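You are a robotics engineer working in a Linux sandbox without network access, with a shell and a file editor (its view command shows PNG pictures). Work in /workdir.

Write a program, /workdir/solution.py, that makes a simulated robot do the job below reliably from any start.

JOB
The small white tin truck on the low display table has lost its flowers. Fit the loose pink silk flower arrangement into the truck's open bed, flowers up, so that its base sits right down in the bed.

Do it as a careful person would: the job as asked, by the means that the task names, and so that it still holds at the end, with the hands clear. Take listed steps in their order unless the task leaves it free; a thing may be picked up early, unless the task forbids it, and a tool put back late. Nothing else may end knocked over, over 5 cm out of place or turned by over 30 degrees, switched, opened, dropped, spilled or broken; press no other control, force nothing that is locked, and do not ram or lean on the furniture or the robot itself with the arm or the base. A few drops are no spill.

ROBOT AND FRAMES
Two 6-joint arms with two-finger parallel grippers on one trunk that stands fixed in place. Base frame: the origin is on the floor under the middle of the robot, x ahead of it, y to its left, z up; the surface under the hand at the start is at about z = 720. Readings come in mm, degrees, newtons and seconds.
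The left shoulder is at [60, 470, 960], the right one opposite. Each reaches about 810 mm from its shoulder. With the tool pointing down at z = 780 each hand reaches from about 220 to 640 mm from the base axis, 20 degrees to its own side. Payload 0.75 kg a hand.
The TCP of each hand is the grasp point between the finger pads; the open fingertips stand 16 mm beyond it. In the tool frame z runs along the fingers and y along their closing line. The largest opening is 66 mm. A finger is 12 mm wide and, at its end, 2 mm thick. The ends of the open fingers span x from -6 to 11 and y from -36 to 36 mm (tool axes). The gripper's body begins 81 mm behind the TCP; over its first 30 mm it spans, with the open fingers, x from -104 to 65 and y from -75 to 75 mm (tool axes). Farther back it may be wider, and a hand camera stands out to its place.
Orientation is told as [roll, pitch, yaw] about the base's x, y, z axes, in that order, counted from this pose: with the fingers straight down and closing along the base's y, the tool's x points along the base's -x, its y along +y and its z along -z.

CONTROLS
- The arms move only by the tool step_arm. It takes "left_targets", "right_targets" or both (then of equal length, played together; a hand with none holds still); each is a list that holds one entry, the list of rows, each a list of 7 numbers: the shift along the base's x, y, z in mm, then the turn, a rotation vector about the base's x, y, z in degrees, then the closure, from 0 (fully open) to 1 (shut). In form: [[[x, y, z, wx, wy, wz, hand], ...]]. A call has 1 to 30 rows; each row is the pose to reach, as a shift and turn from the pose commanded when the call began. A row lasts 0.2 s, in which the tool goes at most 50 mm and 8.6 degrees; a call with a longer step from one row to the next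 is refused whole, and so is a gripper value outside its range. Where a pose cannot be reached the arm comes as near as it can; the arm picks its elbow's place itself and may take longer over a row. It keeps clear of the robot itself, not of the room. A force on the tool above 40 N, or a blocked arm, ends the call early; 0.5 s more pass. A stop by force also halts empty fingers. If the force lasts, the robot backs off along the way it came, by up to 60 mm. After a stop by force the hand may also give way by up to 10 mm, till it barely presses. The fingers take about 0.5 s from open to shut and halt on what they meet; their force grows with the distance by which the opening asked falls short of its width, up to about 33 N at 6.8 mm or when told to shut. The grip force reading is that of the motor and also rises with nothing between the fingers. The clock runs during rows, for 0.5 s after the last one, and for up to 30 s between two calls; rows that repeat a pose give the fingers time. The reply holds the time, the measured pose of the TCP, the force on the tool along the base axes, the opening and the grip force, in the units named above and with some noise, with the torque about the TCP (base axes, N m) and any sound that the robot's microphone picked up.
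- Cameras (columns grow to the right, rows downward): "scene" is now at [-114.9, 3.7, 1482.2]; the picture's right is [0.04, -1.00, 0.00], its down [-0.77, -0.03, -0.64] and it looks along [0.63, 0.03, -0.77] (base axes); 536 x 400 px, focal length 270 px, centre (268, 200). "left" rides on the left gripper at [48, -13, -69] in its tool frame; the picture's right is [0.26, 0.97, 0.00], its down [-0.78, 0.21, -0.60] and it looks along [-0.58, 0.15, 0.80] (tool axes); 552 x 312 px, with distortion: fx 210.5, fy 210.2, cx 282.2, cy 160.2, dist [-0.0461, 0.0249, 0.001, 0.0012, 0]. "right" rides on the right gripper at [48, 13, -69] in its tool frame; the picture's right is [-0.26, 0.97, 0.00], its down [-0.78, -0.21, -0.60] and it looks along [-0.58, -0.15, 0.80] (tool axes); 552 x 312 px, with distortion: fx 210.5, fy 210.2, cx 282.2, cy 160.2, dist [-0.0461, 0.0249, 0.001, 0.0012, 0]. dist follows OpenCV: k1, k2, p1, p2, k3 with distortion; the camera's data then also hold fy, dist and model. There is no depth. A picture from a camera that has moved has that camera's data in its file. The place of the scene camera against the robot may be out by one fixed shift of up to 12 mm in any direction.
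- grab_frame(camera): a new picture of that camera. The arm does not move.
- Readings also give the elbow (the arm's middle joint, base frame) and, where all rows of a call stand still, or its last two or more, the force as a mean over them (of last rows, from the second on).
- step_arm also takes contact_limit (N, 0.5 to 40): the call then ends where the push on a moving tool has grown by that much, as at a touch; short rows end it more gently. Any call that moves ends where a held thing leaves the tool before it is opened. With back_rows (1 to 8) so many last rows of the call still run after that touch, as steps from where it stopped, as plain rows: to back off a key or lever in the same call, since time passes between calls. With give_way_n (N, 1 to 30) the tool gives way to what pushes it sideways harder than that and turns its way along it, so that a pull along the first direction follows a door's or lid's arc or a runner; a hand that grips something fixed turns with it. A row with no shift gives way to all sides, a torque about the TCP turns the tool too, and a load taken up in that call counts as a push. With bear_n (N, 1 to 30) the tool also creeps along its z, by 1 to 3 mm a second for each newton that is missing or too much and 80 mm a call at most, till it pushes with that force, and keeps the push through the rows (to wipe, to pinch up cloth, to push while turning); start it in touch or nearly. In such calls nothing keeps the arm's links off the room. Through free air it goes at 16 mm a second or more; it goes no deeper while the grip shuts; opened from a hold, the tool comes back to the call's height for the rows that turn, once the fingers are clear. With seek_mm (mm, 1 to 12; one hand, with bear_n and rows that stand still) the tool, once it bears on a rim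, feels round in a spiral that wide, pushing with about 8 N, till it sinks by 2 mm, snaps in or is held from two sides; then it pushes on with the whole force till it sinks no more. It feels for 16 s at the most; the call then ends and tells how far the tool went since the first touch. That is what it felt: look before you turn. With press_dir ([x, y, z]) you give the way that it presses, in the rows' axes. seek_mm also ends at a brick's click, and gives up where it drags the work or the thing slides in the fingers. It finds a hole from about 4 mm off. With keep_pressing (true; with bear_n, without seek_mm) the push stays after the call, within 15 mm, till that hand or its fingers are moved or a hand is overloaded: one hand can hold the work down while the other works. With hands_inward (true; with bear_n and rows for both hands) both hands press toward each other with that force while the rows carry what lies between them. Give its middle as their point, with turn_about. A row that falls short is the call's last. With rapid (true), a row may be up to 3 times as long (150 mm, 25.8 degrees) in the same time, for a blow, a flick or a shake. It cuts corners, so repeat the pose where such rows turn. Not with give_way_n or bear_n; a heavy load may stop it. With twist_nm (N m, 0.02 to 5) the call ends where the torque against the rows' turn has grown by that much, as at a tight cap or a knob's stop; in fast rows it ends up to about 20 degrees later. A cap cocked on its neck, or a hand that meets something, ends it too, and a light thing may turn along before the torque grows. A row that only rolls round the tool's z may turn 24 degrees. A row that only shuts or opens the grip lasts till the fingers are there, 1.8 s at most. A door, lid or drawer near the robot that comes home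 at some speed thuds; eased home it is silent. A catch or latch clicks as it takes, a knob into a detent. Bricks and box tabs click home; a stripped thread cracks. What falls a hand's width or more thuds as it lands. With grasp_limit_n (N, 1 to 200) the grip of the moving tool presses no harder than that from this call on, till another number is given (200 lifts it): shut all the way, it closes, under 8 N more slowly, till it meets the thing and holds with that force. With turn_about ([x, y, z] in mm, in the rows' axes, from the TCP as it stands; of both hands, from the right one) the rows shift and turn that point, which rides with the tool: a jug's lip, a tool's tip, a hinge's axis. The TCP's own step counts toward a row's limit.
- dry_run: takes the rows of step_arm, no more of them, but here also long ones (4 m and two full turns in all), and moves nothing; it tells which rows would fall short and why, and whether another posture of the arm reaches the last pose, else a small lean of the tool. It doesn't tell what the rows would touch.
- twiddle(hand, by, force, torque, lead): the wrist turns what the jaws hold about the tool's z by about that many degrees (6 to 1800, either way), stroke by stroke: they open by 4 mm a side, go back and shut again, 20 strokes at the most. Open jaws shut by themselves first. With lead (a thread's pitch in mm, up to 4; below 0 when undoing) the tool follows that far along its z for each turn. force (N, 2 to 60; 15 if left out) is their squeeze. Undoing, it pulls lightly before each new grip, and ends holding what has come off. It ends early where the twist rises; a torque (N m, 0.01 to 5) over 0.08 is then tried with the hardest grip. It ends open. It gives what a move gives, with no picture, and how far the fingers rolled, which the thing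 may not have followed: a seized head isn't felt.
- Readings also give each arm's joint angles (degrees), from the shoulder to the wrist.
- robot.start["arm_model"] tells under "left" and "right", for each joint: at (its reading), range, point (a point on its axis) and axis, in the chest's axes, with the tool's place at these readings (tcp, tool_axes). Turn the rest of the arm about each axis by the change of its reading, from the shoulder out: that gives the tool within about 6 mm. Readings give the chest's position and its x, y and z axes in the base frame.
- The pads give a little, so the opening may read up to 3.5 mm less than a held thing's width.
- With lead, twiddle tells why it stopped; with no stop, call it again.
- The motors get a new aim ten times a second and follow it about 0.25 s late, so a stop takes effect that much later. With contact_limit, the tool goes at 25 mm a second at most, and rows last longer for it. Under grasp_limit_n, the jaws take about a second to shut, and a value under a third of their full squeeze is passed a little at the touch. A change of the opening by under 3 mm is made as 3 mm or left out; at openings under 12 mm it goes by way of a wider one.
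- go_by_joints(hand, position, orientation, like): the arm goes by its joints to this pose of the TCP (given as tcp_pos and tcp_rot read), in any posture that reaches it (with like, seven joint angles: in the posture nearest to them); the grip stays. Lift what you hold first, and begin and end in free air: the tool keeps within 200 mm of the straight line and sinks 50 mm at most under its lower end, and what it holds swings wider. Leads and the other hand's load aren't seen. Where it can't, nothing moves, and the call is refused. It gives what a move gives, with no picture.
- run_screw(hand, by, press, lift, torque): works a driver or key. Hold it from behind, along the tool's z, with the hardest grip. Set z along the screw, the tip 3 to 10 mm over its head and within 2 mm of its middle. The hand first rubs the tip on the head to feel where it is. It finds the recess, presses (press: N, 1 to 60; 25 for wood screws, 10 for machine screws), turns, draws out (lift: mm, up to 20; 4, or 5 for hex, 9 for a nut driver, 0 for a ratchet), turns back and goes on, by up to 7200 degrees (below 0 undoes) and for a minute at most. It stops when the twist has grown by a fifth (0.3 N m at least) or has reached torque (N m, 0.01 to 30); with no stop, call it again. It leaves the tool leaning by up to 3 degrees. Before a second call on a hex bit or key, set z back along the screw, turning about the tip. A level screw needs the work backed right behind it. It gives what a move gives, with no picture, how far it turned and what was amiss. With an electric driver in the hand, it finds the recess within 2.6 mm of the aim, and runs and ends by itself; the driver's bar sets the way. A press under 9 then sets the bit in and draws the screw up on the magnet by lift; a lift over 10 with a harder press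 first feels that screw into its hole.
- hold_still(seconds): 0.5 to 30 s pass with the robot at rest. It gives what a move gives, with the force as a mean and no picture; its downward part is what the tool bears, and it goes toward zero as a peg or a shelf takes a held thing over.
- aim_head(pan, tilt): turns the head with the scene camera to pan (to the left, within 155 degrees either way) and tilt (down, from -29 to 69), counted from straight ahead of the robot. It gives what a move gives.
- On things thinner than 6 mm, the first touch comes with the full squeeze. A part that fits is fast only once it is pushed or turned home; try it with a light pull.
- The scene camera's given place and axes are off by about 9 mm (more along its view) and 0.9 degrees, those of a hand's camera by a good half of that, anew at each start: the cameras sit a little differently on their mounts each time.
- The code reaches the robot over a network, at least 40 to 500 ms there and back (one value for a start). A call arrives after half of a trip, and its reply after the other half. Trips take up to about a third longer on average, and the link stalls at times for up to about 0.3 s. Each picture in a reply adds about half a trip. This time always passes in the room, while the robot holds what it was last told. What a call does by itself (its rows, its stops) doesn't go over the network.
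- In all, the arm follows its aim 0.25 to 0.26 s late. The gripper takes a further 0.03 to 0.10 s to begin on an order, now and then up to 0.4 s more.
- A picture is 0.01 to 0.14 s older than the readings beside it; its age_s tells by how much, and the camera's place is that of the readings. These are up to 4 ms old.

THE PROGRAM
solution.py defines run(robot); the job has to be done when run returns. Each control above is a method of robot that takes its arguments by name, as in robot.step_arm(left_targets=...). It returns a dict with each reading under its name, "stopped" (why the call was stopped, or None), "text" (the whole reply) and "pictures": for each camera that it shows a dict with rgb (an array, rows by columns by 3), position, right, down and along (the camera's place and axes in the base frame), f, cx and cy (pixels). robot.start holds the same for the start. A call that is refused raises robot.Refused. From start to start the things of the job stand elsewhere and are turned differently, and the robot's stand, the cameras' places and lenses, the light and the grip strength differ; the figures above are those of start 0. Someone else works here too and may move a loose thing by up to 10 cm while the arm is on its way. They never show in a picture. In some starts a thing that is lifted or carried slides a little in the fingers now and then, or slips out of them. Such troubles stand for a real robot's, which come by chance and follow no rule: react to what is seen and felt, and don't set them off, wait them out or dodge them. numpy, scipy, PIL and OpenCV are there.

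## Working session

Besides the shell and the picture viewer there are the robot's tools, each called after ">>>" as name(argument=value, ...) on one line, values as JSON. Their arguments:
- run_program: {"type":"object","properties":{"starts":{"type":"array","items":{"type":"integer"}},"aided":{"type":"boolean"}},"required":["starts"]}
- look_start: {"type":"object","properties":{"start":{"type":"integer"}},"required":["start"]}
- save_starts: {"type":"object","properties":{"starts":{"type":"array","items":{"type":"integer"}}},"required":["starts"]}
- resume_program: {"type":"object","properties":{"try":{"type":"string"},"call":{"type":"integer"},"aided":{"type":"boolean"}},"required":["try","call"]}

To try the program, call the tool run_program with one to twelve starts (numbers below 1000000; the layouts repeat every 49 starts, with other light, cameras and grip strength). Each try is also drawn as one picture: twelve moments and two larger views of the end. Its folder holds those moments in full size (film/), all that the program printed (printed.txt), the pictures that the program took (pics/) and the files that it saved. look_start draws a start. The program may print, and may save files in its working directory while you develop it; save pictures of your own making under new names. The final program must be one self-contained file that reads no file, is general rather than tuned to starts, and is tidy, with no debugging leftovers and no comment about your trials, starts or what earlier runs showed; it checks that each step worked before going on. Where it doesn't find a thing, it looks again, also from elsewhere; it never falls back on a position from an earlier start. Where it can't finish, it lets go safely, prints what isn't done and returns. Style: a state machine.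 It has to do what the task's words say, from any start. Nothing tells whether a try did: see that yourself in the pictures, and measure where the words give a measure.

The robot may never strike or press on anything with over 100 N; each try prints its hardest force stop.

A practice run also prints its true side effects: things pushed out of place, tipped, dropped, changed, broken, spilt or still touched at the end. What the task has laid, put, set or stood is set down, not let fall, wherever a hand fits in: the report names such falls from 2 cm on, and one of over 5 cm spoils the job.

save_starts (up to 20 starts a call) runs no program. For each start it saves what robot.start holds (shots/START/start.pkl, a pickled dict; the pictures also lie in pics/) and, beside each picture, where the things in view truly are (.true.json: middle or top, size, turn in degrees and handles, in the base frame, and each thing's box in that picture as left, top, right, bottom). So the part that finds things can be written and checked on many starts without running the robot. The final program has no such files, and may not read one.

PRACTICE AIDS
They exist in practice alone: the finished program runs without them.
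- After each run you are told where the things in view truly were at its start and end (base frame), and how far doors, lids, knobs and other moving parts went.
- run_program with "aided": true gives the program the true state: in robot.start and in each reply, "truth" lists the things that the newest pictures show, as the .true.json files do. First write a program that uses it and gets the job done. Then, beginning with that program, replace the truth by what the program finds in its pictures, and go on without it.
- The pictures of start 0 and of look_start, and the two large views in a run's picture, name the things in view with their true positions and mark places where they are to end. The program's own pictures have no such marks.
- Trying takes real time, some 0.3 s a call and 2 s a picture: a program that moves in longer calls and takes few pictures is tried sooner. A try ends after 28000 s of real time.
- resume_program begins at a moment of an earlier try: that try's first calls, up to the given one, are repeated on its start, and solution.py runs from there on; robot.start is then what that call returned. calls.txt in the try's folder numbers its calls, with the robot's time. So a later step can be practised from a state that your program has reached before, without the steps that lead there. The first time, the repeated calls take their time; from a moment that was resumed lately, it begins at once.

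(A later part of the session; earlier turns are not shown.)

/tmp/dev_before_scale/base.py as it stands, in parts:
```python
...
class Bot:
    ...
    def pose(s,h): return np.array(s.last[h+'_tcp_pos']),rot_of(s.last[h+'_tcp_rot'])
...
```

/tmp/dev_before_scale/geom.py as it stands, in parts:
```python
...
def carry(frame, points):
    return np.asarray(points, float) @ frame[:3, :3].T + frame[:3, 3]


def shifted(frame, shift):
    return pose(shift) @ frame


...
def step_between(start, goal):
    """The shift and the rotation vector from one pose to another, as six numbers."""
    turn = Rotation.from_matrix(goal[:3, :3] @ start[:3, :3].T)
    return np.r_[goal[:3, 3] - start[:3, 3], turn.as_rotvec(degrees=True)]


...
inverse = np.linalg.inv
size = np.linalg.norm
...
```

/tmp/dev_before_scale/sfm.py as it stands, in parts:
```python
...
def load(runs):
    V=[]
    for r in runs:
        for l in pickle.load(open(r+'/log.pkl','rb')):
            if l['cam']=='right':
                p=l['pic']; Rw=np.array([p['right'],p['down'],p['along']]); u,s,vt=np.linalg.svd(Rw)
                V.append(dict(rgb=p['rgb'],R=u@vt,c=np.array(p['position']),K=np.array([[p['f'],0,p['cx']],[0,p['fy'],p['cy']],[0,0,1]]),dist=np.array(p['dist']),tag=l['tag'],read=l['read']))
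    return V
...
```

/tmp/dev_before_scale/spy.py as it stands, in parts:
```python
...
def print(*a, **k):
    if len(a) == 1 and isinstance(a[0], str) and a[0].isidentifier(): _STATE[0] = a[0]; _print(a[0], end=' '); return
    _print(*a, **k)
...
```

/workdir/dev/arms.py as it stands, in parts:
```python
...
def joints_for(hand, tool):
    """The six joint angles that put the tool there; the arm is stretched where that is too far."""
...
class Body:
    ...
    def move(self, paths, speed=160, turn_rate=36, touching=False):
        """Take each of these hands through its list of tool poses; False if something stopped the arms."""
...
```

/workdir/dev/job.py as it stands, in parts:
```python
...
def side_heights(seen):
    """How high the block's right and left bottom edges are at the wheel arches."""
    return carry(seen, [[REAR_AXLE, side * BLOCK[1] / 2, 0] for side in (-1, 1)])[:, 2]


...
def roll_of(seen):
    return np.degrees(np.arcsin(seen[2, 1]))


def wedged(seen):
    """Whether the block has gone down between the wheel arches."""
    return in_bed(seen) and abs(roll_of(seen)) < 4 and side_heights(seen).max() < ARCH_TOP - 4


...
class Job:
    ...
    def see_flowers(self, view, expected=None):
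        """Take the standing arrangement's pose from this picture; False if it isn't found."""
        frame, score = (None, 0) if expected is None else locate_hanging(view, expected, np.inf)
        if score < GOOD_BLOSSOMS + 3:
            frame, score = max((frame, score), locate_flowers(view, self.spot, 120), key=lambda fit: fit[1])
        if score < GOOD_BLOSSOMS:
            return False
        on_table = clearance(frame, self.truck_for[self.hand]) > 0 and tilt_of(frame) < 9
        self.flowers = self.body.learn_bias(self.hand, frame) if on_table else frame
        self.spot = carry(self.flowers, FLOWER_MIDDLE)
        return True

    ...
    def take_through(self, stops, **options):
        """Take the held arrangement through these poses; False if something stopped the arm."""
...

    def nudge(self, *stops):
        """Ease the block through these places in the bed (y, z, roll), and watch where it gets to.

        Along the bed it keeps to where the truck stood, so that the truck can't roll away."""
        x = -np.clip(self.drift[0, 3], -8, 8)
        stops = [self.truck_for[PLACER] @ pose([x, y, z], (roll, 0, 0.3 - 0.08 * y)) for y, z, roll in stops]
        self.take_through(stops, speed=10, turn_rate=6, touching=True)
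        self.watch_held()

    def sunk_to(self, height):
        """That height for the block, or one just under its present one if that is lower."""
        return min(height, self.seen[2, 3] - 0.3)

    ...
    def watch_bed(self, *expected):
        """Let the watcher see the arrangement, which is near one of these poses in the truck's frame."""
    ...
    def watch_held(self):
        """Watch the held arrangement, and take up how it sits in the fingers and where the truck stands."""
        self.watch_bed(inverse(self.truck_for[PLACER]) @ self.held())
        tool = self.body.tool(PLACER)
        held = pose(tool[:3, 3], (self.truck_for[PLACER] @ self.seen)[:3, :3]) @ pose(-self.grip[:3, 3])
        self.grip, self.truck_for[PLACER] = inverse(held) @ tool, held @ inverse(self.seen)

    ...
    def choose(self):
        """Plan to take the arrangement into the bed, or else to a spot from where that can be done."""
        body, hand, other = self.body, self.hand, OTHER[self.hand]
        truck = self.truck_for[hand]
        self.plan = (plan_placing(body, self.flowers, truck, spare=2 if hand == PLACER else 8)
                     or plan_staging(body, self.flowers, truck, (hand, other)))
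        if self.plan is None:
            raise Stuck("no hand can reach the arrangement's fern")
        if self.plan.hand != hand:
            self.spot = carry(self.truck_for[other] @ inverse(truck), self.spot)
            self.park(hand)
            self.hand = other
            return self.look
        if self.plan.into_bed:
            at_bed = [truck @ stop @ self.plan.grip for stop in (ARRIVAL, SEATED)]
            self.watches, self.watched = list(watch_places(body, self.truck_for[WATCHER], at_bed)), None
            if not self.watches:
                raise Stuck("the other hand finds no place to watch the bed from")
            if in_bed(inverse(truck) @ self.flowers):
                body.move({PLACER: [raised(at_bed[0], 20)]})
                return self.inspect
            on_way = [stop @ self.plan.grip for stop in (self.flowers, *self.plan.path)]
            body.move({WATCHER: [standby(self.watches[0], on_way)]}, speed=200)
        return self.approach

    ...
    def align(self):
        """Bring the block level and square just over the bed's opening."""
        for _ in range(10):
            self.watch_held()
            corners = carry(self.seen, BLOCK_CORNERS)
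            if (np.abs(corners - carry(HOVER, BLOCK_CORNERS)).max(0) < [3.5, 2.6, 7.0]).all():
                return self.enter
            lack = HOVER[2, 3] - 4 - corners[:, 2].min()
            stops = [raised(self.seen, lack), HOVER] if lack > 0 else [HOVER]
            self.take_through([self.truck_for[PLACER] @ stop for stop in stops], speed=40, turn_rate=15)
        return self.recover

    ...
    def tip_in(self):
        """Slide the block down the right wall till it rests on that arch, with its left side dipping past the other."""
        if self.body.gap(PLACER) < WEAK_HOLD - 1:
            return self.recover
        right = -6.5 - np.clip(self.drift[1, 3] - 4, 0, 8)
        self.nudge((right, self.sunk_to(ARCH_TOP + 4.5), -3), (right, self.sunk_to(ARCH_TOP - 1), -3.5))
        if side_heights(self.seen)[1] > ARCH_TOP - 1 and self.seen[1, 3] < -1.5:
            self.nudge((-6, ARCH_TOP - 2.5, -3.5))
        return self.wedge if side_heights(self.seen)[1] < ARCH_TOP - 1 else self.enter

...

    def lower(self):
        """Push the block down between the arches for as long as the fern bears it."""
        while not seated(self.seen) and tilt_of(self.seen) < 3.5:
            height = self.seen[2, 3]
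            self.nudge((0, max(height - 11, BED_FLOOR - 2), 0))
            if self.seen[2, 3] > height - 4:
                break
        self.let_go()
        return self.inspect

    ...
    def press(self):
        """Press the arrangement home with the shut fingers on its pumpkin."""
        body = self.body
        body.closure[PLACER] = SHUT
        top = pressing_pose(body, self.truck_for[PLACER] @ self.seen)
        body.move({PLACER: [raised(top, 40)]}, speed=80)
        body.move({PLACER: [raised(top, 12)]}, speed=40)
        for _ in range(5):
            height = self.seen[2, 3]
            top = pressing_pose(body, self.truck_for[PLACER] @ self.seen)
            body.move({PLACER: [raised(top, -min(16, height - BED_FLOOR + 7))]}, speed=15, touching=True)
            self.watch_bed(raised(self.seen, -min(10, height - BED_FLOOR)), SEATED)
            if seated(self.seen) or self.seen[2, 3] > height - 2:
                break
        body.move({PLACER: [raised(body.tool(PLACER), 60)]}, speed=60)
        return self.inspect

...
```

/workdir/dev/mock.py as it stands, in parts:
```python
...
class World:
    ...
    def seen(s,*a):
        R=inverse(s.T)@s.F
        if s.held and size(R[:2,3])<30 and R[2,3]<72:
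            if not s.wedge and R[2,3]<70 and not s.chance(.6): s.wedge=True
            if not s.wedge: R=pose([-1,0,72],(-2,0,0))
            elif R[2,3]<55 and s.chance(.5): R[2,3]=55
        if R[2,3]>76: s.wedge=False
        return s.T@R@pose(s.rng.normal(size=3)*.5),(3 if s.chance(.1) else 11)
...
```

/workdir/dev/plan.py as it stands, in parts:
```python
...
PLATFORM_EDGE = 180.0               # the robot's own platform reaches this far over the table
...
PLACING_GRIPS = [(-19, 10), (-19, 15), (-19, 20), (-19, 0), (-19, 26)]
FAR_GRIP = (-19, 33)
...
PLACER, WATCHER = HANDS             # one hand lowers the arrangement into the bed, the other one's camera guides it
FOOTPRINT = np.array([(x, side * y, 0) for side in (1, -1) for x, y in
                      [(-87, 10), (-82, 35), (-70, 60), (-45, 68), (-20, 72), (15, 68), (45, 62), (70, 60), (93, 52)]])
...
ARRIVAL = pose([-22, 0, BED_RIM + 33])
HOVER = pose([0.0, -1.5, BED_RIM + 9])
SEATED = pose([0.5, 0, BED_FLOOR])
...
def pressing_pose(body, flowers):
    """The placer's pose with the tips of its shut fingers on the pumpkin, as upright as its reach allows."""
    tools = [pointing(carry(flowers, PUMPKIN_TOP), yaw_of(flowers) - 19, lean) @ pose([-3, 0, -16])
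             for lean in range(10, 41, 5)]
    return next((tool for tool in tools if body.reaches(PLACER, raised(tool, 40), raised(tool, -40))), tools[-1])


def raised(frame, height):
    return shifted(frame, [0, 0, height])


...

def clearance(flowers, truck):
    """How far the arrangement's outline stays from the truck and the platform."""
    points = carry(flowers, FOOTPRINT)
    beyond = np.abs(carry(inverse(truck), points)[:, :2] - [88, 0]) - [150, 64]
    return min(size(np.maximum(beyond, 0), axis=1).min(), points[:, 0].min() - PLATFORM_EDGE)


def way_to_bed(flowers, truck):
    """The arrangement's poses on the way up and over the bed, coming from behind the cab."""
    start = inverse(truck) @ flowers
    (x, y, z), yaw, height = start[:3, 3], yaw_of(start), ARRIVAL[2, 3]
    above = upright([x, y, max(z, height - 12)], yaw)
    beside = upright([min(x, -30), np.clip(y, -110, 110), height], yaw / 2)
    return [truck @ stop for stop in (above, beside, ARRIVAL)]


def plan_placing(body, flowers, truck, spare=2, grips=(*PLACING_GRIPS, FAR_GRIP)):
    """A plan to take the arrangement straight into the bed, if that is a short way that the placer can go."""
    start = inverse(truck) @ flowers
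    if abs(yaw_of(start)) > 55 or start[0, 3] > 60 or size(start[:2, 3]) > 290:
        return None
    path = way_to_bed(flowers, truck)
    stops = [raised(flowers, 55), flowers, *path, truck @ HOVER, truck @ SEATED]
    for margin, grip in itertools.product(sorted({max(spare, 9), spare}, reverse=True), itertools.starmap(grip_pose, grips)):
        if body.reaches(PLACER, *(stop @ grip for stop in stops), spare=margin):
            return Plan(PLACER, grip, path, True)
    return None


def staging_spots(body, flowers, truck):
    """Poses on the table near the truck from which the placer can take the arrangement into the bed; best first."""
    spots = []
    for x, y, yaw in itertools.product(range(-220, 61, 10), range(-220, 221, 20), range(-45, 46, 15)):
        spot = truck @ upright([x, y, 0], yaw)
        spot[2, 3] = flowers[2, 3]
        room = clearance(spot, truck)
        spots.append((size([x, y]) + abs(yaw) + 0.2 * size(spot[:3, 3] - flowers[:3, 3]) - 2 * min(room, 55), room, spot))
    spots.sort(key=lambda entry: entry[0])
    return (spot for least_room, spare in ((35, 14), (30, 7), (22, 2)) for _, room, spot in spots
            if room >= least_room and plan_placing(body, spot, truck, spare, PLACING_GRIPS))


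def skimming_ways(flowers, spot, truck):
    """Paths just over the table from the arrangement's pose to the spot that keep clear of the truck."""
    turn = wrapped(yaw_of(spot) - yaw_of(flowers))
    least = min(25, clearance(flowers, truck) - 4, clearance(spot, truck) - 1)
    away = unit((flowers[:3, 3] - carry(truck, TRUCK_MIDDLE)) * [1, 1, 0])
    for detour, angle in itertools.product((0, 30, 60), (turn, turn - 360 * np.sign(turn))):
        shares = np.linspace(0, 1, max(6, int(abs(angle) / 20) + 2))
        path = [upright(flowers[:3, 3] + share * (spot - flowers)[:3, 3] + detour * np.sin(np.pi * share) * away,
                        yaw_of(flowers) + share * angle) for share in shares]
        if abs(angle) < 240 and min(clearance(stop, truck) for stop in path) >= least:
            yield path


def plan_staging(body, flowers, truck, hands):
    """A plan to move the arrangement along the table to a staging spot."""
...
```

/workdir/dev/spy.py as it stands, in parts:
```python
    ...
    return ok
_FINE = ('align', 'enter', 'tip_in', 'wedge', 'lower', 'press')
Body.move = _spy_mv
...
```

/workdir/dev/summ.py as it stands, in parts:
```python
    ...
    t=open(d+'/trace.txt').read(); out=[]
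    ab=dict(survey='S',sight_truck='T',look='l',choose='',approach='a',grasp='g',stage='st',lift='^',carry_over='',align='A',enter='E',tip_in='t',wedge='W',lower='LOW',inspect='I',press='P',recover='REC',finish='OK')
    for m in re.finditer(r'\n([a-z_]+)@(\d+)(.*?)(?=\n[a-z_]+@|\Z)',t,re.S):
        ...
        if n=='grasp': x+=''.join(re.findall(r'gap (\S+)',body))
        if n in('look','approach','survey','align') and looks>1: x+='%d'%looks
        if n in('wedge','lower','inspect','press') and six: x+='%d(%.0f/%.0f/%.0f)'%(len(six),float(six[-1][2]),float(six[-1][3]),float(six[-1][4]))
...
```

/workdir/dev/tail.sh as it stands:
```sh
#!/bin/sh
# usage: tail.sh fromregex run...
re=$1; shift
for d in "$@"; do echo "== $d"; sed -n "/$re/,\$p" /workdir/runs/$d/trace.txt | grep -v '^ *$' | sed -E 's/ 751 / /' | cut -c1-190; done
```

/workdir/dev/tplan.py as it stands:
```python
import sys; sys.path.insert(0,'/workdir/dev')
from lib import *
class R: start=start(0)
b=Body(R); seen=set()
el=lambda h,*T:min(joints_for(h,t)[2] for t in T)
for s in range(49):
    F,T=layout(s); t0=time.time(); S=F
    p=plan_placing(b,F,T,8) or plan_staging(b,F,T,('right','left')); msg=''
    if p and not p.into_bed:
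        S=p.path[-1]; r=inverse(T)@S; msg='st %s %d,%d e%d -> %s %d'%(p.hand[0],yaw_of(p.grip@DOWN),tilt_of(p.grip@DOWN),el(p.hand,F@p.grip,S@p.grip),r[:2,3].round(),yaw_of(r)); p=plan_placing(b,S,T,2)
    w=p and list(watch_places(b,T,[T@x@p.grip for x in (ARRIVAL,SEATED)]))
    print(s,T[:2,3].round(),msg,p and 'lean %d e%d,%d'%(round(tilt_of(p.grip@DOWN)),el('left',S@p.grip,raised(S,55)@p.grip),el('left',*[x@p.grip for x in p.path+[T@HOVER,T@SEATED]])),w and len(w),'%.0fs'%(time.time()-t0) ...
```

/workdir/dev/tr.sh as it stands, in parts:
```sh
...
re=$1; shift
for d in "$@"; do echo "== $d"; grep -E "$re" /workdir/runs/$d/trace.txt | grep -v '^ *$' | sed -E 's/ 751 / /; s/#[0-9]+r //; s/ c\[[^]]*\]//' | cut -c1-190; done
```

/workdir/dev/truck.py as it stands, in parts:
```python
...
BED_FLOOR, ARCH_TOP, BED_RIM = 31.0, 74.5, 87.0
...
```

View /tmp/a.png

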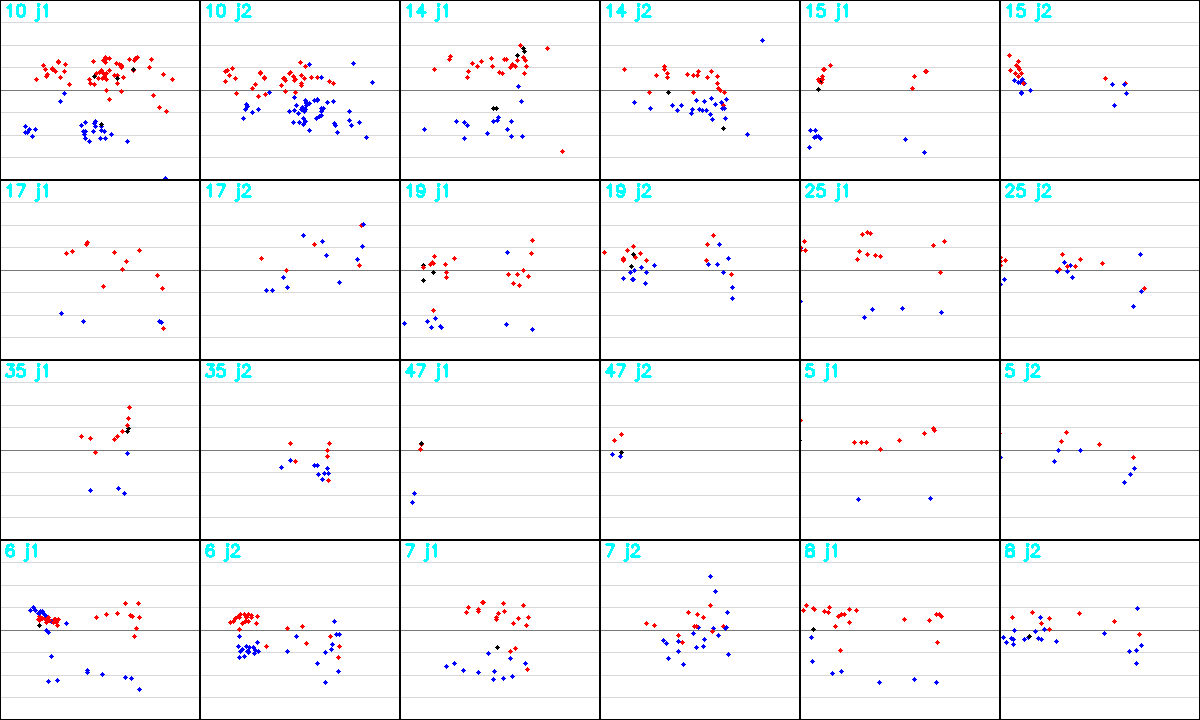

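```bash
cd /workdir/runs; ../dev/tail.sh '^enter' 038_start10 | sed -E 's/#[0-9]+r //; s/T[0-9]+ (H[0-9.]+ )+//; s/ true \[[^]]*\]//' | sed -n '1,22p' | cut -c1-130;  ../dev/tail.sh '^enter' 038_start14 | sed -E 's/#[0-9]+r //; s/T[0-9]+ (H[0-9.]+ )+//; s/ true \[[^]]*\]//' | sed -n '1,26p' | cut -c1-130
```

```text
== 038_start10
enter@74 >-2,81,-1.5 e[2 1 -3] fz1 [0.1 -1.5 78.1 -1.5 0.1 0.7] RL[79 77] B[467 0 0] g8.3 
tip_in@78 >-6,74,-3.5 e[2 1 -1] fz2 [2.1 -0.9 70.4 -3.4 -0.2 0.4] RL[73 68] B[469 -1 0] g8.3 
wedge@81 >4,70,-2.5 e[-0 -1 0] fz-2 [0.1 -1.2 71.3 -3.8 0.0 0.1] RL[74 69] B[466 -1 0] g8.3 
    >6,70,0.3 e[-1 -1 2] fz-4 [0.8 -0.4 73.6 -1.1 -0.7 -0.0] RL[74 73] B[466 0 0] g8.3 
    >6,70,0.8 e[0 -1 3] fz-4 [0.0 -1.4 73.5 -1.0 -0.5 -0.0] RL[74 73] B[468 1 0] g8.3 
    >6,70,1.3 e[-2 -2 3] fz-5 [0.8 -0.2 72.9 -0.4 -1.3 0.0] RL[73 72] B[468 3 -1] g8.3 
    >4,65,0.3 e[-0 -0 5] fz-4 [0.6 -0.4 72.9 -0.9 -3.8 -0.0] RL[73 72] B[474 3 -1] g8.3 
enter@94 >-2,81,-1.5 e[1 1 -1] fz-8 [-2.5 -0.9 80.6 -1.4 -0.6 0.3] RL[81 80] B[471 3 -1] g8.3 
tip_in@98 >-6,74,-3.5 e[2 2 -1] fz3 [-2.9 -3.3 72.1 -3.3 0.1 1.0] RL[74 70] B[471 3 -1] g8.3 
wedge@101 >4,72,-2.5 e[-0 -2 0] fz3 [-1.6 0.6 72.2 -2.2 -0.6 0.1] RL[73 71] B[470 5 -2] g8.3 
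    >6,70,0.3 e[-2 -1 3] fz-6 [-2.3 -0.6 73.2 -1.1 -0.2 0.1] RL[74 73] B[468 7 -2] g8.3 
    >6,70,0.8 e[-2 -1 3] fz-5 [-2.4 -0.9 73.9 -0.1 -0.7 0.0] RL[74 74] B[469 9 -3] g8.3 
    >4,65,0.3 e[4 3 1] fz14 [0.3 0.1 70.1 -3.2 -5.8 -0.3] RL[71 67] B[483 8 -3] g8.4 
enter@112 >-2,81,-1.5 
recover@112 g8.4> 
inspect@118 [0.4 -2.4 68.5 -7.4 -6.0 -1.0] RL[72 63] B[484 8 -3] g66.0 
approach@118 #27l H11.3 y0 t9 B[484 8 -3] 
grasp@123 gap 8.5 
lift@129 [0.1 -2.5 68.5 -7.6 -6.2 -0.6] RL[72 63] B[485 9 -3] g8.5 
    gap 8.5 
enter@129 >-2,81,-1.5 e[-1 -1 -4] fz-6 [-2.4 -2.4 76.7 -2.6 0.2 0.9] RL[78 75] B[477 7 -2] g8.4 
== 038_start14
enter@98 >-2,81,-1.5 e[1 1 -5] fz2 [-3.0 -0.0 75.7 -1.4 0.3 0.5] RL[77 75] B[469 0 0] g8.4 
tip_in@103 >-6,74,-3.5 e[1 1 -0] fz2 [-2.7 -2.0 73.1 -2.2 -0.3 1.3] RL[74 72] B[471 0 0] g8.4 
wedge@106 >4,72,-2.5 e[-1 -0 -1] fz2 [-2.1 -2.2 71.2 -5.1 -0.2 -0.3] RL[74 68] B[468 0 0] g8.2 
    >6,70,0.3 e[-3 -2 0] fz-2 [-1.1 -0.5 73.2 -1.8 -1.6 -0.6] RL[74 72] B[468 0 0] g8.4 
    >6,70,0.8 e[-2 -1 2] fz-2 [-1.3 -0.0 73.5 -1.4 -1.5 -0.6] RL[74 72] B[469 0 0] g8.4 
    >6,70,1.3 e[-0 0 2] fz-2 [-1.9 -2.1 72.6 -2.1 -2.3 -0.9] RL[74 71] B[473 0 0] g8.4 
    >4,65,0.3 e[1 -0 4] fz-4 [-0.9 -1.1 71.3 -2.0 -4.2 -0.8] RL[72 69] B[477 0 0] g8.4 
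enter@126 >-2,81,-1.5 e[-0 1 -4] fz-3 [-2.1 1.1 77.5 -0.3 -0.8 0.4] RL[78 77] B[473 1 0] g8.4 
tip_in@130 >-6,74,-3.5 e[1 1 0] fz6 [-2.7 0.8 75.5 0.0 -1.5 1.0] RL[75 75] B[473 1 0] g8.2 
enter@134 >-2,81,-1.5 e[1 1 -5] fz4 [-3.0 0.2 75.8 -1.2 -0.1 0.6] RL[77 75] B[471 1 0] g8.2 
tip_in@137 >-6,74,-3.5 e[3 2 2] fz6 [-2.0 1.0 76.1 -1.7 -1.4 1.5] RL[77 75] B[475 1 0] g8.4 
enter@140 >-2,81,-1.5 e[0 2 -5] fz-5 [-2.9 -1.1 77.1 -1.4 0.2 0.5] RL[78 76] B[469 1 0] g8.4 
tip_in@144 >-6,74,-3.5 e[2 4 -1] fz5 [-3.0 -2.7 71.9 -4.0 -0.3 0.9] RL[74 69] B[472 0 0] g8.4 
wedge@147 >4,72,-2.5 e[-1 -2 -1] fz-2 [-2.1 -1.9 72.8 -3.6 -0.6 -0.4] RL[75 70] B[469 0 0] g8.2 
    >6,70,0.3 e[-2 -1 2] fz-3 [-2.7 -1.8 72.4 -3.0 -1.0 -0.3] RL[74 70] B[469 0 0] g8.4 
    >6,70,0.8 e[-3 -2 1] fz-5 [-1.8 -0.9 73.6 -1.2 -2.1 -0.7] RL[74 73] B[469 0 0] g8.4 
    >6,70,1.3 e[-1 -1 2] fz-4 [-1.6 -1.6 72.2 -2.2 -2.1 -1.0] RL[73 70] B[472 0 0] g8.4 
    >4,65,0.3 
recover@162 g8.4> 
inspect@168 [0.8 -3.5 69.3 -8.3 -7.0 -1.4] RL[73 63] B[472 0 0] g65.9 
approach@168 #30l H8.0 F3.9 y-1 t10 B[472 0 0] 
grasp@174 gap 8.6 
lift@182 [-0.5 -3.8 69.4 -8.7 -7.1 -0.2] RL[74 63] B[473 0 0] g8.6 
    gap 8.6 
enter@182 >-2,81,-1.5 e[1 1 -6] fz-6 [-1.3 0.8 74.6 -2.1 0.5 1.7] RL[76 73] B[469 0 0] g8.4 
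```

```bash
cd /workdir/dev; cat > twedge.py <<'E'
import sys,re,glob
for run in sys.argv[1:]:
  for d in sorted(glob.glob('/workdir/runs/%s_*'%run),key=lambda d:int(d.split('start')[1])):
    t=open(d+'/trace.txt').read()
    S=[(m.group(1),m.group(3)) for m in re.finditer(r'\n([a-z_]+)@(\d+)(.*?)(?=\n[a-z_]+@|\Z)',t,re.S)]
    def obs(b): return [[float(x) for x in m] for m in re.findall(r'\[(\S+) (\S+) (\S+) (\S+) (\S+) (\S+)\] RL\[(\S+) (\S+)\](?: true \[[^]]*\])? B\[(\S+) (\S+) (\S+)\]',b)]
    for i,(n,b) in enumerate(S[:-1]):
        if n!='wedge' or not obs(S[i-1][1]): continue
        o0=obs(S[i-1][1])[-1]; o=obs(b)
        ok=S[i+1][0]=='lower' and not any(x=='wedge' for x,_ in S[i+1:])
        print('%3s'%d.split('start')[1],'OK ' if ok else 'no ',' | '.join('y%+.0f R%.0f L%.0f p%+.0f w%+.0f t%+.0f'%(x[1],x[6],x[7],x[4],x[5],x[9]-o0[9]) for x in ([o0]+o)[:5]))
E
python3 twedge.py 037 038 | sort -k2,2 -s
```

```text
  2 OK  y-2 R74 L70 p-0 w+1 t+0 | y-0 R73 L69 p+0 w+1 t+3 | y-1 R73 L72 p-1 w+0 t+7 | y-0 R70 L70 p-0 w+0 t+8
  3 OK  y+0 R76 L71 p-1 w+0 t+0 | y-1 R75 L72 p-0 w+1 t+4 | y-2 R74 L73 p-0 w+1 t+9 | y+0 R68 L67 p-1 w+0 t+13
 11 OK  y-3 R74 L70 p-1 w+0 t+0 | y-1 R74 L68 p-2 w-0 t+1 | y+1 R74 L72 p-2 w-0 t+2 | y-2 R74 L71 p-3 w-1 t+2 | y-2 R73 L71 p-5 w-1 t+2
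 12 OK  y-3 R76 L71 p+0 w+1 t+0 | y-2 R74 L70 p+0 w+1 t+3 | y-1 R72 L72 p+0 w+0 t+7 | y-2 R66 L64 p-1 w+0 t+7
 16 OK  y-2 R75 L71 p-0 w+1 t+0 | y-1 R77 L72 p-1 w+0 t+1 | y-1 R73 L71 p-0 w+1 t+4 | y-1 R72 L73 p-0 w+0 t+8 | y-0 R61 L61 p-0 w+0 t+10
 27 OK  y-2 R74 L70 p-0 w+1 t+0 | y-0 R74 L70 p+0 w+1 t+5 | y-0 R72 L71 p-0 w+1 t+8 | y-0 R66 L66 p-0 w+0 t+12
  5 OK  y-0 R76 L72 p-0 w+1 t+0 | y-1 R77 L73 p-0 w+1 t+3 | y-1 R73 L73 p-0 w+1 t+6 | y-2 R68 L67 p-1 w+0 t+7
  7 OK  y-1 R73 L70 p+0 w+1 t+0 | y-0 R73 L69 p-0 w+1 t+2 | y+1 R70 L69 p-0 w+0 t+6
  8 OK  y-4 R74 L72 p-3 w+1 t+0 | y-1 R74 L70 p-1 w+1 t+5 | y+0 R70 L70 p-0 w+0 t+11
 10 OK  y-2 R75 L72 p-1 w+1 t+0 | y-2 R74 L67 p-0 w+0 t+0 | y-1 R74 L71 p-1 w+0 t+0 | y-0 R73 L70 p-2 w+0 t+0 | y-1 R73 L71 p-2 w-0 t+1
 14 OK  y-2 R74 L69 p-0 w+1 t+0 | y+0 R76 L72 p-0 w+1 t+0 | y-0 R70 L70 p+0 w+0 t+2
 15 OK  y-2 R75 L71 p+0 w+1 t+0 | y-1 R74 L71 p+0 w+2 t+6 | y-0 R72 L72 p+0 w+1 t+11 | y+1 R61 L60 p+0 w+0 t+14
 17 OK  y-2 R74 L69 p+1 w+2 t+0 | y+0 R73 L68 p-1 w+0 t+0 | y+0 R70 L69 p+0 w+0 t+2
 19 OK  y-2 R73 L68 p+0 w+1 t+0 | y+0 R71 L67 p-1 w-1 t+3 | y+2 R71 L72 p-0 w+0 t+5 | y+3 R57 L54 p+0 w-0 t+5
 25 OK  y-0 R74 L72 p-0 w+1 t+0 | y-3 R75 L71 p-1 w+1 t+4 | y-1 R73 L70 p+0 w+1 t+7 | y-1 R70 L69 p-0 w+0 t+11
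 47 OK  y-3 R74 L69 p-0 w+0 t+0 | y-0 R77 L72 p-0 w+0 t+1 | y-0 R71 L70 p+0 w+0 t+2 | y-0 R66 L65 p-0 w+0 t+2
  8 no  y-2 R74 L70 p-0 w+0 t+0 | y-2 R74 L67 p-1 w-1 t+0 | y-3 R76 L74 p-0 w-1 t+0 | y-2 R75 L71 p-1 w-1 t+2 | y-1 R74 L75 p-2 w-1 t+4
  8 no  y-2 R73 L69 p-3 w+1 t+0 | y-2 R74 L68 p-2 w+0 t+1 | y-1 R74 L73 p-1 w-0 t+4 | y-1 R74 L74 p-2 w+0 t+7 | y-2 R73 L71 p-4 w-0 t+7
 10 no  y-1 R73 L68 p-0 w+0 t+0 | y-1 R74 L69 p+0 w+0 t+0 | y-0 R74 L73 p-1 w-0 t+1 | y-1 R74 L73 p-0 w-0 t+2 | y-0 R73 L72 p-1 w+0 t+4
 10 no  y-3 R74 L70 p+0 w+1 t+0 | y+1 R73 L71 p-1 w+0 t+2 | y-1 R74 L73 p-0 w+0 t+4 | y-1 R74 L74 p-1 w+0 t+6 | y+0 R71 L67 p-6 w-0 t+5
 10 no  y-4 R74 L70 p-0 w+0 t+0 | y-1 R73 L67 p-1 w+0 t+0 | y-2 R74 L71 p-1 w-1 t+0 | y-1 R73 L71 p-2 w-1 t+0
 10 no  y-2 R74 L69 p+1 w+0 t+0 | y-1 R74 L69 p+0 w+0 t+0 | y-0 R74 L71 p-0 w-0 t+0 | y-1 R74 L73 p-0 w-0 t+0 | y-0 R74 L73 p-2 w+0 t+0
 10 no  y-2 R74 L71 p+0 w+0 t+0 | y-1 R74 L70 p+0 w+0 t+0 | y-1 R74 L72 p-1 w-0 t+1 | y-1 R74 L73 p-0 w-1 t+1 | y-1 R75 L74 p-1 w-1 t+1
 10 no  y-1 R73 L68 p-0 w+1 t+0 | y-2 R74 L68 p-1 w+0 t-1 | y-2 R73 L69 p-3 w-1 t-1 | y-2 R74 L71 p-3 w-1 t+0
 10 no  y-2 R74 L69 p+0 w+0 t+0 | y-2 R74 L68 p-0 w+0 t-1 | y-0 R74 L72 p-1 w-0 t+0 | y-1 R74 L73 p-1 w-0 t+0 | y-0 R73 L73 p-2 w-1 t+0
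 14 no  y-2 R74 L72 p-0 w+1 t+0 | y-2 R74 L68 p-0 w-0 t+0 | y-0 R74 L72 p-2 w-1 t+0 | y-0 R74 L72 p-2 w-1 t+0 | y-2 R74 L71 p-2 w-1 t+0
 14 no  y-3 R74 L69 p-0 w+1 t+0 | y-2 R75 L70 p-1 w-0 t+0 | y-2 R74 L70 p-1 w-0 t+0 | y-1 R74 L73 p-2 w-1 t+0 | y-2 R73 L70 p-2 w-1 t+0
 15 no  y-2 R75 L72 p-0 w+0 t+0 | y-0 R74 L69 p-0 w-0 t+1 | y+1 R73 L72 p-0 w-0 t+2 | y+1 R73 L73 p-1 w+0 t+2
 17 no  y-3 R74 L71 p-0 w+0 t+0 | y-2 R74 L67 p-1 w-0 t+0 | y-1 R73 L69 p-2 w-1 t+0 | y-1 R73 L72 p-3 w-1 t+0
 17 no  y-2 R73 L69 p+0 w+1 t+0 | y-1 R73 L68 p-3 w+1 t+0
 17 no  y-2 R73 L68 p+1 w+0 t+0 | y-1 R73 L68 p-0 w-0 t+0 | y-1 R73 L71 p-0 w-1 t+0 | y-1 R73 L72 p-1 w-1 t+0 | y-2 R73 L72 p-4 w-1 t+1
 17 no  y-3 R74 L71 p-0 w+0 t+0 | y-1 R73 L68 p-1 w-0 t+0 | y-1 R74 L72 p-1 w-1 t+0 | y-1 R73 L71 p-1 w-1 t+1
 17 no  y-0 R73 L69 p-0 w+1 t+0 | y-2 R74 L68 p-2 w+1 t+0 | y-1 R73 L70 p-2 w+0 t+0
 19 no  y-2 R73 L67 p+0 w+0 t+0 | y-2 R73 L68 p-1 w+0 t+0 | y-1 R73 L72 p-0 w+0 t+1 | y-1 R74 L74 p-1 w+0 t+1
 19 no  y-2 R74 L71 p+1 w+1 t+0 | y-1 R74 L71 p-0 w+1 t+4 | y+2 R71 L69 p-0 w+0 t+7 | y-1 R74 L74 p-0 w-0 t+7 | y+1 R71 L67 p-6 w+0 t+7
```

```bash
cd /workdir/dev; python3 - <<'E'
import sys; sys.path.insert(0,'/workdir/dev')
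from lib import *
import glob
np.set_printoptions(precision=2)
for d in ('038_start10','038_start14','038_start5','037_start3'):
    print(d)
    M=[m for m in pickle.load(open(f'/workdir/runs/{d}/moves.pkl','rb')) if m['hand']=='left' and m['state'] in('align','enter','tip_in','wedge')]
    for m in M[:13 if '038_start1' in d else 8]:
        q0,q1,qg=[joints_for('left',x) for x in (m['start'],m['end'],m['goals'][-1])]
        print('  %-6s'%m['state'],'q',np.round(q0[1:3]),'lead0',m['lead0'][:3],'dq',(qg-q0)[:3],'err',(q1-qg)[:3],'e',np.round(step_between(m['goals'][-1],m['end'])[:3]))
E
```

```text
038_start10
  align  q [39. 50.] lead0 [-0.22 -1.15  0.55] dq [-2.21  1.6   2.22] err [ 0.21 -0.56  0.53] e [-2.  2.  3.]
  align  q [40. 52.] lead0 [-0.22  1.15  0.02] dq [-0.11  0.84 -1.1 ] err [0.03 0.04 0.53] e [-1.  2. -3.]
  align  q [41. 52.] lead0 [-0.22  1.11 -0.55] dq [ 0.07  0.39 -1.45] err [-0.01 -0.32  0.59] e [-1.  0. -0.]
  enter  q [41. 51.] lead0 [ 0.22  1.15 -0.55] dq [-0.39 -1.66  6.25] err [-0.15  0.53 -0.42] e [ 2.  1. -3.]
  tip_in q [40. 57.] lead0 [-0.07 -1.68  0.97] dq [-0.23 -1.25  3.38] err [-0.23  0.2  -0.15] e [ 2.  1. -1.]
  wedge  q [39. 60.] lead0 [ 0.01 -1.35  0.7 ] dq [ 0.11 -0.4   0.58] err [ 0.06  0.06 -0.11] e [-0. -1.  0.]
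  wedge  q [39. 60.] lead0 [ 0.16 -1.21  0.66] dq [ 0.75  3.47 -6.35] err [ 0.07 -0.45  0.39] e [-1. -1.  2.]
  wedge  q [42. 54.] lead0 [ 0.15  1.6  -0.94] dq [-0.13  1.56 -2.46] err [ 0.04 -0.58  0.53] e [ 0. -1.  3.]
  wedge  q [43. 52.] lead0 [-0.26  1.73 -1.08] dq [ 0.14  1.66 -2.61] err [ 0.25 -0.45  0.3 ] e [-2. -2.  3.]
  wedge  q [44. 50.] lead0 [-0.03  1.6  -0.85] dq [-0.49  1.17 -1.07] err [ 0.1  -0.55  0.23] e [-0. -0.  5.]
  enter  q [45. 49.] lead0 [-0.32  1.7  -0.78] dq [-1.25  1.85 -6.15] err [-0.01  0.03  0.1 ] e [ 1.  1. -1.]
  tip_in q [46. 43.] lead0 [-0.21  1.12 -0.65] dq [-0.43 -1.34  3.79] err [-0.21 -0.01  0.23] e [ 2.  2. -1.]
  wedge  q [45. 47.] lead0 [-0.01 -1.14  0.32] dq [-0.11 -1.45  2.71] err [ 0.05  0.16 -0.29] e [-0. -2.  0.]
038_start14
  align  q [34. 58.] lead0 [-0.22 -1.15  0.55] dq [-1.93  1.59  3.8 ] err [ 0.02 -0.59  0.97] e [-1.  3.  0.]
  align  q [35. 63.] lead0 [-0.22  1.15 -0.42] dq [-0.14  0.4  -0.44] err [-0.05 -0.24  0.51] e [0. 0. 0.]
  enter  q [35. 63.] lead0 [-0.17  1.15 -0.55] dq [-0.11 -0.49  3.87] err [-0.09  0.33  0.29] e [ 1.  1. -5.]
  tip_in q [35. 67.] lead0 [-0.13 -1.24  0.26] dq [-0.18 -0.69  2.11] err [-0.16 -0.03  0.08] e [ 1.  1. -0.]
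  wedge  q [35. 69.] lead0 [-0.06 -1.12  0.47] dq [-0.69 -1.68  2.98] err [ 0.16 -0.05  0.32] e [-1. -0. -1.]
  wedge  q [33. 72.] lead0 [-0.38 -1.1   0.23] dq [ 1.14  4.   -7.65] err [ 0.26 -0.51  0.87] e [-3. -2.  0.]
  wedge  q [36. 66.] lead0 [-0.04  1.66 -1.42] dq [-0.26  2.68 -5.03] err [ 0.15 -0.62  0.83] e [-2. -1.  2.]
  wedge  q [38. 61.] lead0 [-0.37  1.77 -1.38] dq [-0.01  2.91 -5.32] err [-0.05 -0.73  1.1 ] e [-0.  0.  2.]
  wedge  q [41. 57.] lead0 [-0.17  1.88 -1.65] dq [-0.18  3.53 -5.9 ] err [-0.03 -0.58  0.4 ] e [ 1. -0.  4.]
  enter  q [43. 52.] lead0 [-0.19  1.73 -0.95] dq [ -1.12   4.45 -11.53] err [ 0.02 -0.01  0.75] e [-0.  1. -4.]
  tip_in q [48. 41.] lead0 [-0.24  1.16 -1.3 ] dq [-0.69 -2.56  5.46] err [-0.08 -0.25  0.41] e [1. 1. 0.]
  enter  q [45. 47.] lead0 [-0.14 -0.9   0.14] dq [-0.8 -1.   0.5] err [0.01 0.16 0.59] e [ 1.  1. -5.]
  tip_in q [44. 48.] lead0 [-0.23 -1.31 -0.04] dq [-0.31 -1.66  3.69] err [-0.21 -0.4   0.36] e [3. 2. 2.]
038_start5
  align  q [16. 88.] lead0 [ 0.14 -1.15  0.55] dq [-1.31  3.61  1.13] err [-0.4  -0.14  0.48] e [ 0.  3. -2.]
  align  q [19. 90.] lead0 [0.18 1.15 0.07] dq [ 0.33  0.01 -0.33] err [-0.11  0.11  0.29] e [ 0.  2. -3.]
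  align  q [19. 90.] lead0 [ 0.22  1.04 -0.55] dq [ 0.05 -0.18 -0.09] err [-0.06  0.23 -0.25] e [ 1. -1. -0.]
  enter  q [20. 89.] lead0 [ 0.22 -0.66 -0.3 ] dq [-0.28  0.01  2.93] err [-0.34 -0.23  0.05] e [2. 3. 2.]
  tip_in q [19. 92.] lead0 [0.12 1.38 0.5 ] dq [-0.09  0.09  2.  ] err [-0.33 -0.01  0.08] e [ 2.  2. -0.]
  wedge  q [19. 95.] lead0 [0.11 1.16 0.47] dq [-0.13 -0.55  0.95] err [-0.12 -0.21  0.18] e [ 1. -0.  1.]
  wedge  q [19. 96.] lead0 [-0.1  -0.94  0.37] dq [ 0.93  1.6  -1.89] err [ 0.07 -0.75  0.67] e [-1. -1.  4.]
  wedge  q [19. 94.] lead0 [ 0.15  1.9  -1.22] dq [-0.6   0.39  0.96] err [-0.09 -0.32  0.32] e [ 0. -1.  2.]
037_start3
  align  q [24. 75.] lead0 [-0.22 -1.15  0.55] dq [-2.16  2.77  1.67] err [0.13 0.01 0.  ] e [-2.  0. -1.]
  align  q [27. 77.] lead0 [-0.22  1.14  0.55] dq [-0.03 -0.13  0.48] err [-0.12  0.12  0.44] e [ 1.  1. -3.]
  enter  q [27. 78.] lead0 [-0.1  -0.04  0.11] dq [-0.35 -0.31  2.96] err [-0.29 -0.62  0.41] e [4. 2. 5.]
  align  q [26. 81.] lead0 [0.07 0.49 0.14] dq [ 0.86  1.55 -4.84] err [ 0.05 -0.04 -0.02] e [-1. -1.  0.]
  enter  q [27. 76.] lead0 [ 0.17  1.15 -0.53] dq [-0.5  -0.81  4.59] err [ 0.03 -0.43  0.01] e [ 3. -2.  6.]
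  align  q [26. 81.] lead0 [-0.25  1.58  0.54] dq [ 2.42 -2.68  4.21] err [ 0.06 -0.22  0.24] e [-2. -0.  0.]
  enter  q [23. 85.] lead0 [ 0.16 -0.93  0.31] dq [-1.14  0.87  2.14] err [-0.03 -0.55  1.17] e [-1.  3. -1.]
  tip_in q [24. 89.] lead0 [-0.19  1.7  -0.62] dq [-0.07  0.77  0.29] err [ 0.   -0.63  1.13] e [-1.  3.  0.]
```

```bash
cd /workdir/dev; python3 - <<'E'
p=open('plan.py').read()
a=p.index('def clearance'); b=p.index('def way_to_bed')
p=p[:a]+'''def clearances(flowers, truck):
    """How far the arrangement's outline stays from the truck and from the platform; below 0 where they overlap."""
    points = carry(flowers, FOOTPRINT)
    beyond = np.abs(carry(inverse(truck), points)[:, :2] - [88, 0]) - [150, 64]
    from_truck = size(np.maximum(beyond, 0), axis=1) + np.minimum(beyond.max(1), 0)
    return np.array([from_truck.min(), points[:, 0].min() - PLATFORM_EDGE])


'''+p[b:]
p=p.replace("room = clearance(spot, truck)","room = clearances(spot, truck).min()")
p=p.replace("least = min(25, clearance(flowers, truck) - 4, clearance(spot, truck) - 1)","least = np.min([(25, 25), clearances(flowers, truck) - 4, clearances(spot, truck) - 1], axis=0)")
p=p.replace("if abs(angle) < 240 and min(clearance(stop, truck) for stop in path) >= least:","if abs(angle) < 240 and all((clearances(stop, truck) >= least).all() for stop in path):")
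p=p.replace("((35, 14), (30, 7), (22, 2))","((35, 14), (30, 14), (30, 7), (22, 2))")
p=p.replace("HOVER = pose([0.0, -1.5, BED_RIM + 9])","HOVER = pose([1.0, -1.5, BED_RIM + 12])")
p=p.replace("def plan_placing(body, flowers, truck, spare=2, grips=(*PLACING_GRIPS, FAR_GRIP)):","def plan_placing(body, flowers, truck, spare=2, grips=PLACING_GRIPS):").replace("plan_placing(body, spot, truck, spare, PLACING_GRIPS)","plan_placing(body, spot, truck, spare)")
open('plan.py','w').write(p)
p=open('job.py').read()
p=p.replace("on_table = clearance(frame, self.truck_for[self.hand]) > 0 and","on_table = clearances(frame, self.truck_for[self.hand])[0] > -15 and")
p=p.replace('''                     or plan_staging(body, self.flowers, truck, (hand, other)))''','''                     or plan_staging(body, self.flowers, truck, (hand, other))
                     or plan_placing(body, self.flowers, truck, grips=[FAR_GRIP]))''')
a=p.index('    def nudge'); b=p.index('    def sunk_to')
p=p[:a]+'''    def pull_back(self):
        """How far to aim along the bed so as to undo the way that the truck has rolled."""
        return -np.clip(self.drift[0, 3], -8, 8)

    def nudge(self, *stops):
        """Ease the block through these places in the bed (y, z, roll), and watch where it gets to."""
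        x = HOVER[0, 3] + 0.5 if self.seen[2, 3] > BED_RIM - 3 else self.pull_back()
        stops = [self.truck_for[PLACER] @ pose([x, y, z], (roll, 0, 0.3 + 0.1 * abs(y))) for y, z, roll in stops]
        self.take_through(stops, speed=10, turn_rate=6, touching=True)
        self.watch_held()

'''+p[b:]
p=p.replace("for stop in stops], speed=40, turn_rate=15)","for stop in stops], speed=25, turn_rate=12)")
a=p.index("        return self.wedge if side_heights(self.seen)[1] < ARCH_TOP - 1"); b=p.index('    def lower')
p=p[:a]+'''        return self.lean if side_heights(self.seen)[1] < ARCH_TOP - 1 else self.enter

    def lean(self):
        """With its right edge just clear, push the block against the left arch till the truck yields."""
        start = self.drift[1, 3]
        for _ in range(3):
            self.nudge((4, ARCH_TOP - 1.2, -3.5))
            if side_heights(self.seen)[1] > ARCH_TOP + 0.5:
                return self.enter
            if self.drift[1, 3] > start + 1.5:
                break
        return self.wedge

    def wedge(self):
        """Keep the block leaning on the left arch and level it, so that its right side goes down past the other."""
        for roll in (0.3, 0.8):
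            self.nudge((6, self.sunk_to(ARCH_TOP - 4), roll))
            if wedged(self.seen) or roll_of(self.seen) > -1:
                break
        if not wedged(self.seen) and side_heights(self.seen)[1] < ARCH_TOP:
            self.nudge((3.5, ARCH_TOP - 9.5, 0.3))
        return self.lower if wedged(self.seen) else self.enter

'''+p[b:]
a=p.index("        top = pressing_pose(body, self.truck_for[PLACER] @ self.seen)"); b=p.index("            self.watch_bed(raised(self.seen")
p=p[:a]+'''        truck, start = self.truck_for[PLACER], self.seen[2, 3]
        top = pressing_pose(body, truck @ self.seen)
        body.move({PLACER: [raised(top, 40)]}, speed=80)
        body.move({PLACER: [raised(top, 12)]}, speed=40)
        top = shifted(top, 0.5 * self.pull_back() * truck[:3, 0])
        for _ in range(5):
            height = self.seen[2, 3]
            body.move({PLACER: [raised(top, max(height - 16, BED_FLOOR - 7) - start)]}, speed=15, touching=True)
'''+p[b:]
open('job.py','w').write(p)
p=open('spy.py').read()
p=p.replace("'tip_in', 'wedge'","'tip_in', 'lean', 'wedge'"); open('spy.py','w').write(p)
p=open('summ.py').read()
p=p.replace("tip_in='t',","tip_in='t',lean='n',").replace("'survey','align')","'survey','align','lean')"); open('summ.py','w').write(p)
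p=open('twedge.py').read()
p=p.replace("""        if n!='wedge' or not obs(S[i-1][1]): continue
        o0=obs(S[i-1][1])[-1]; o=obs(b)
        ok=S[i+1][0]=='lower' and not any(x=='wedge' for x,_ in S[i+1:])""","""        if n!='lean' or not obs(S[i-1][1]): continue
        o0=obs(S[i-1][1])[-1]; o=obs(b); k=len(o)
        if S[i+1][0]=='wedge': o+=obs(S[i+1][1])
        ok=not any(x=='lean' for x,_ in S[i+1:]) and S[-1][0]=='finish'""").replace("'OK ' if ok else 'no ',","'OK' if ok else 'no',k,").replace("[:5]","[:6]").replace("' | '.join('y%+.0f R%.0f L%.0f p%+.0f w%+.0f t%+.0f'","'|'.join('y%.0f %.0f/%.0f p%.0f w%.1f t%.0f'")
open('twedge.py','w').write(p)
E
grep -n "clearance(" job.py plan.py; python3 mock.py 0 10 1 && sh build.sh spy.py; python3 tplan.py | cut -c1-90 | sed -n '36p'
```

```text
{'survey': 10, 'sight_truck': 10, 'look': 31, 'choose': 31, 'approach': 36, 'grasp': 35, 'stage': 10, 'lift': 15, 'carry_over': 10, 'align': 10, 'enter': 23, 'tip_in': 21, 'lean': 20, 'wedge': 18, 'lower': 12, 'inspect': 19, 'finish': 10, 'recover': 5, 'press': 4}
35 [417.   0.] st r -19,9 e100 -> [-110. -160.] -45 lean 26 e51,42 5 3s
```

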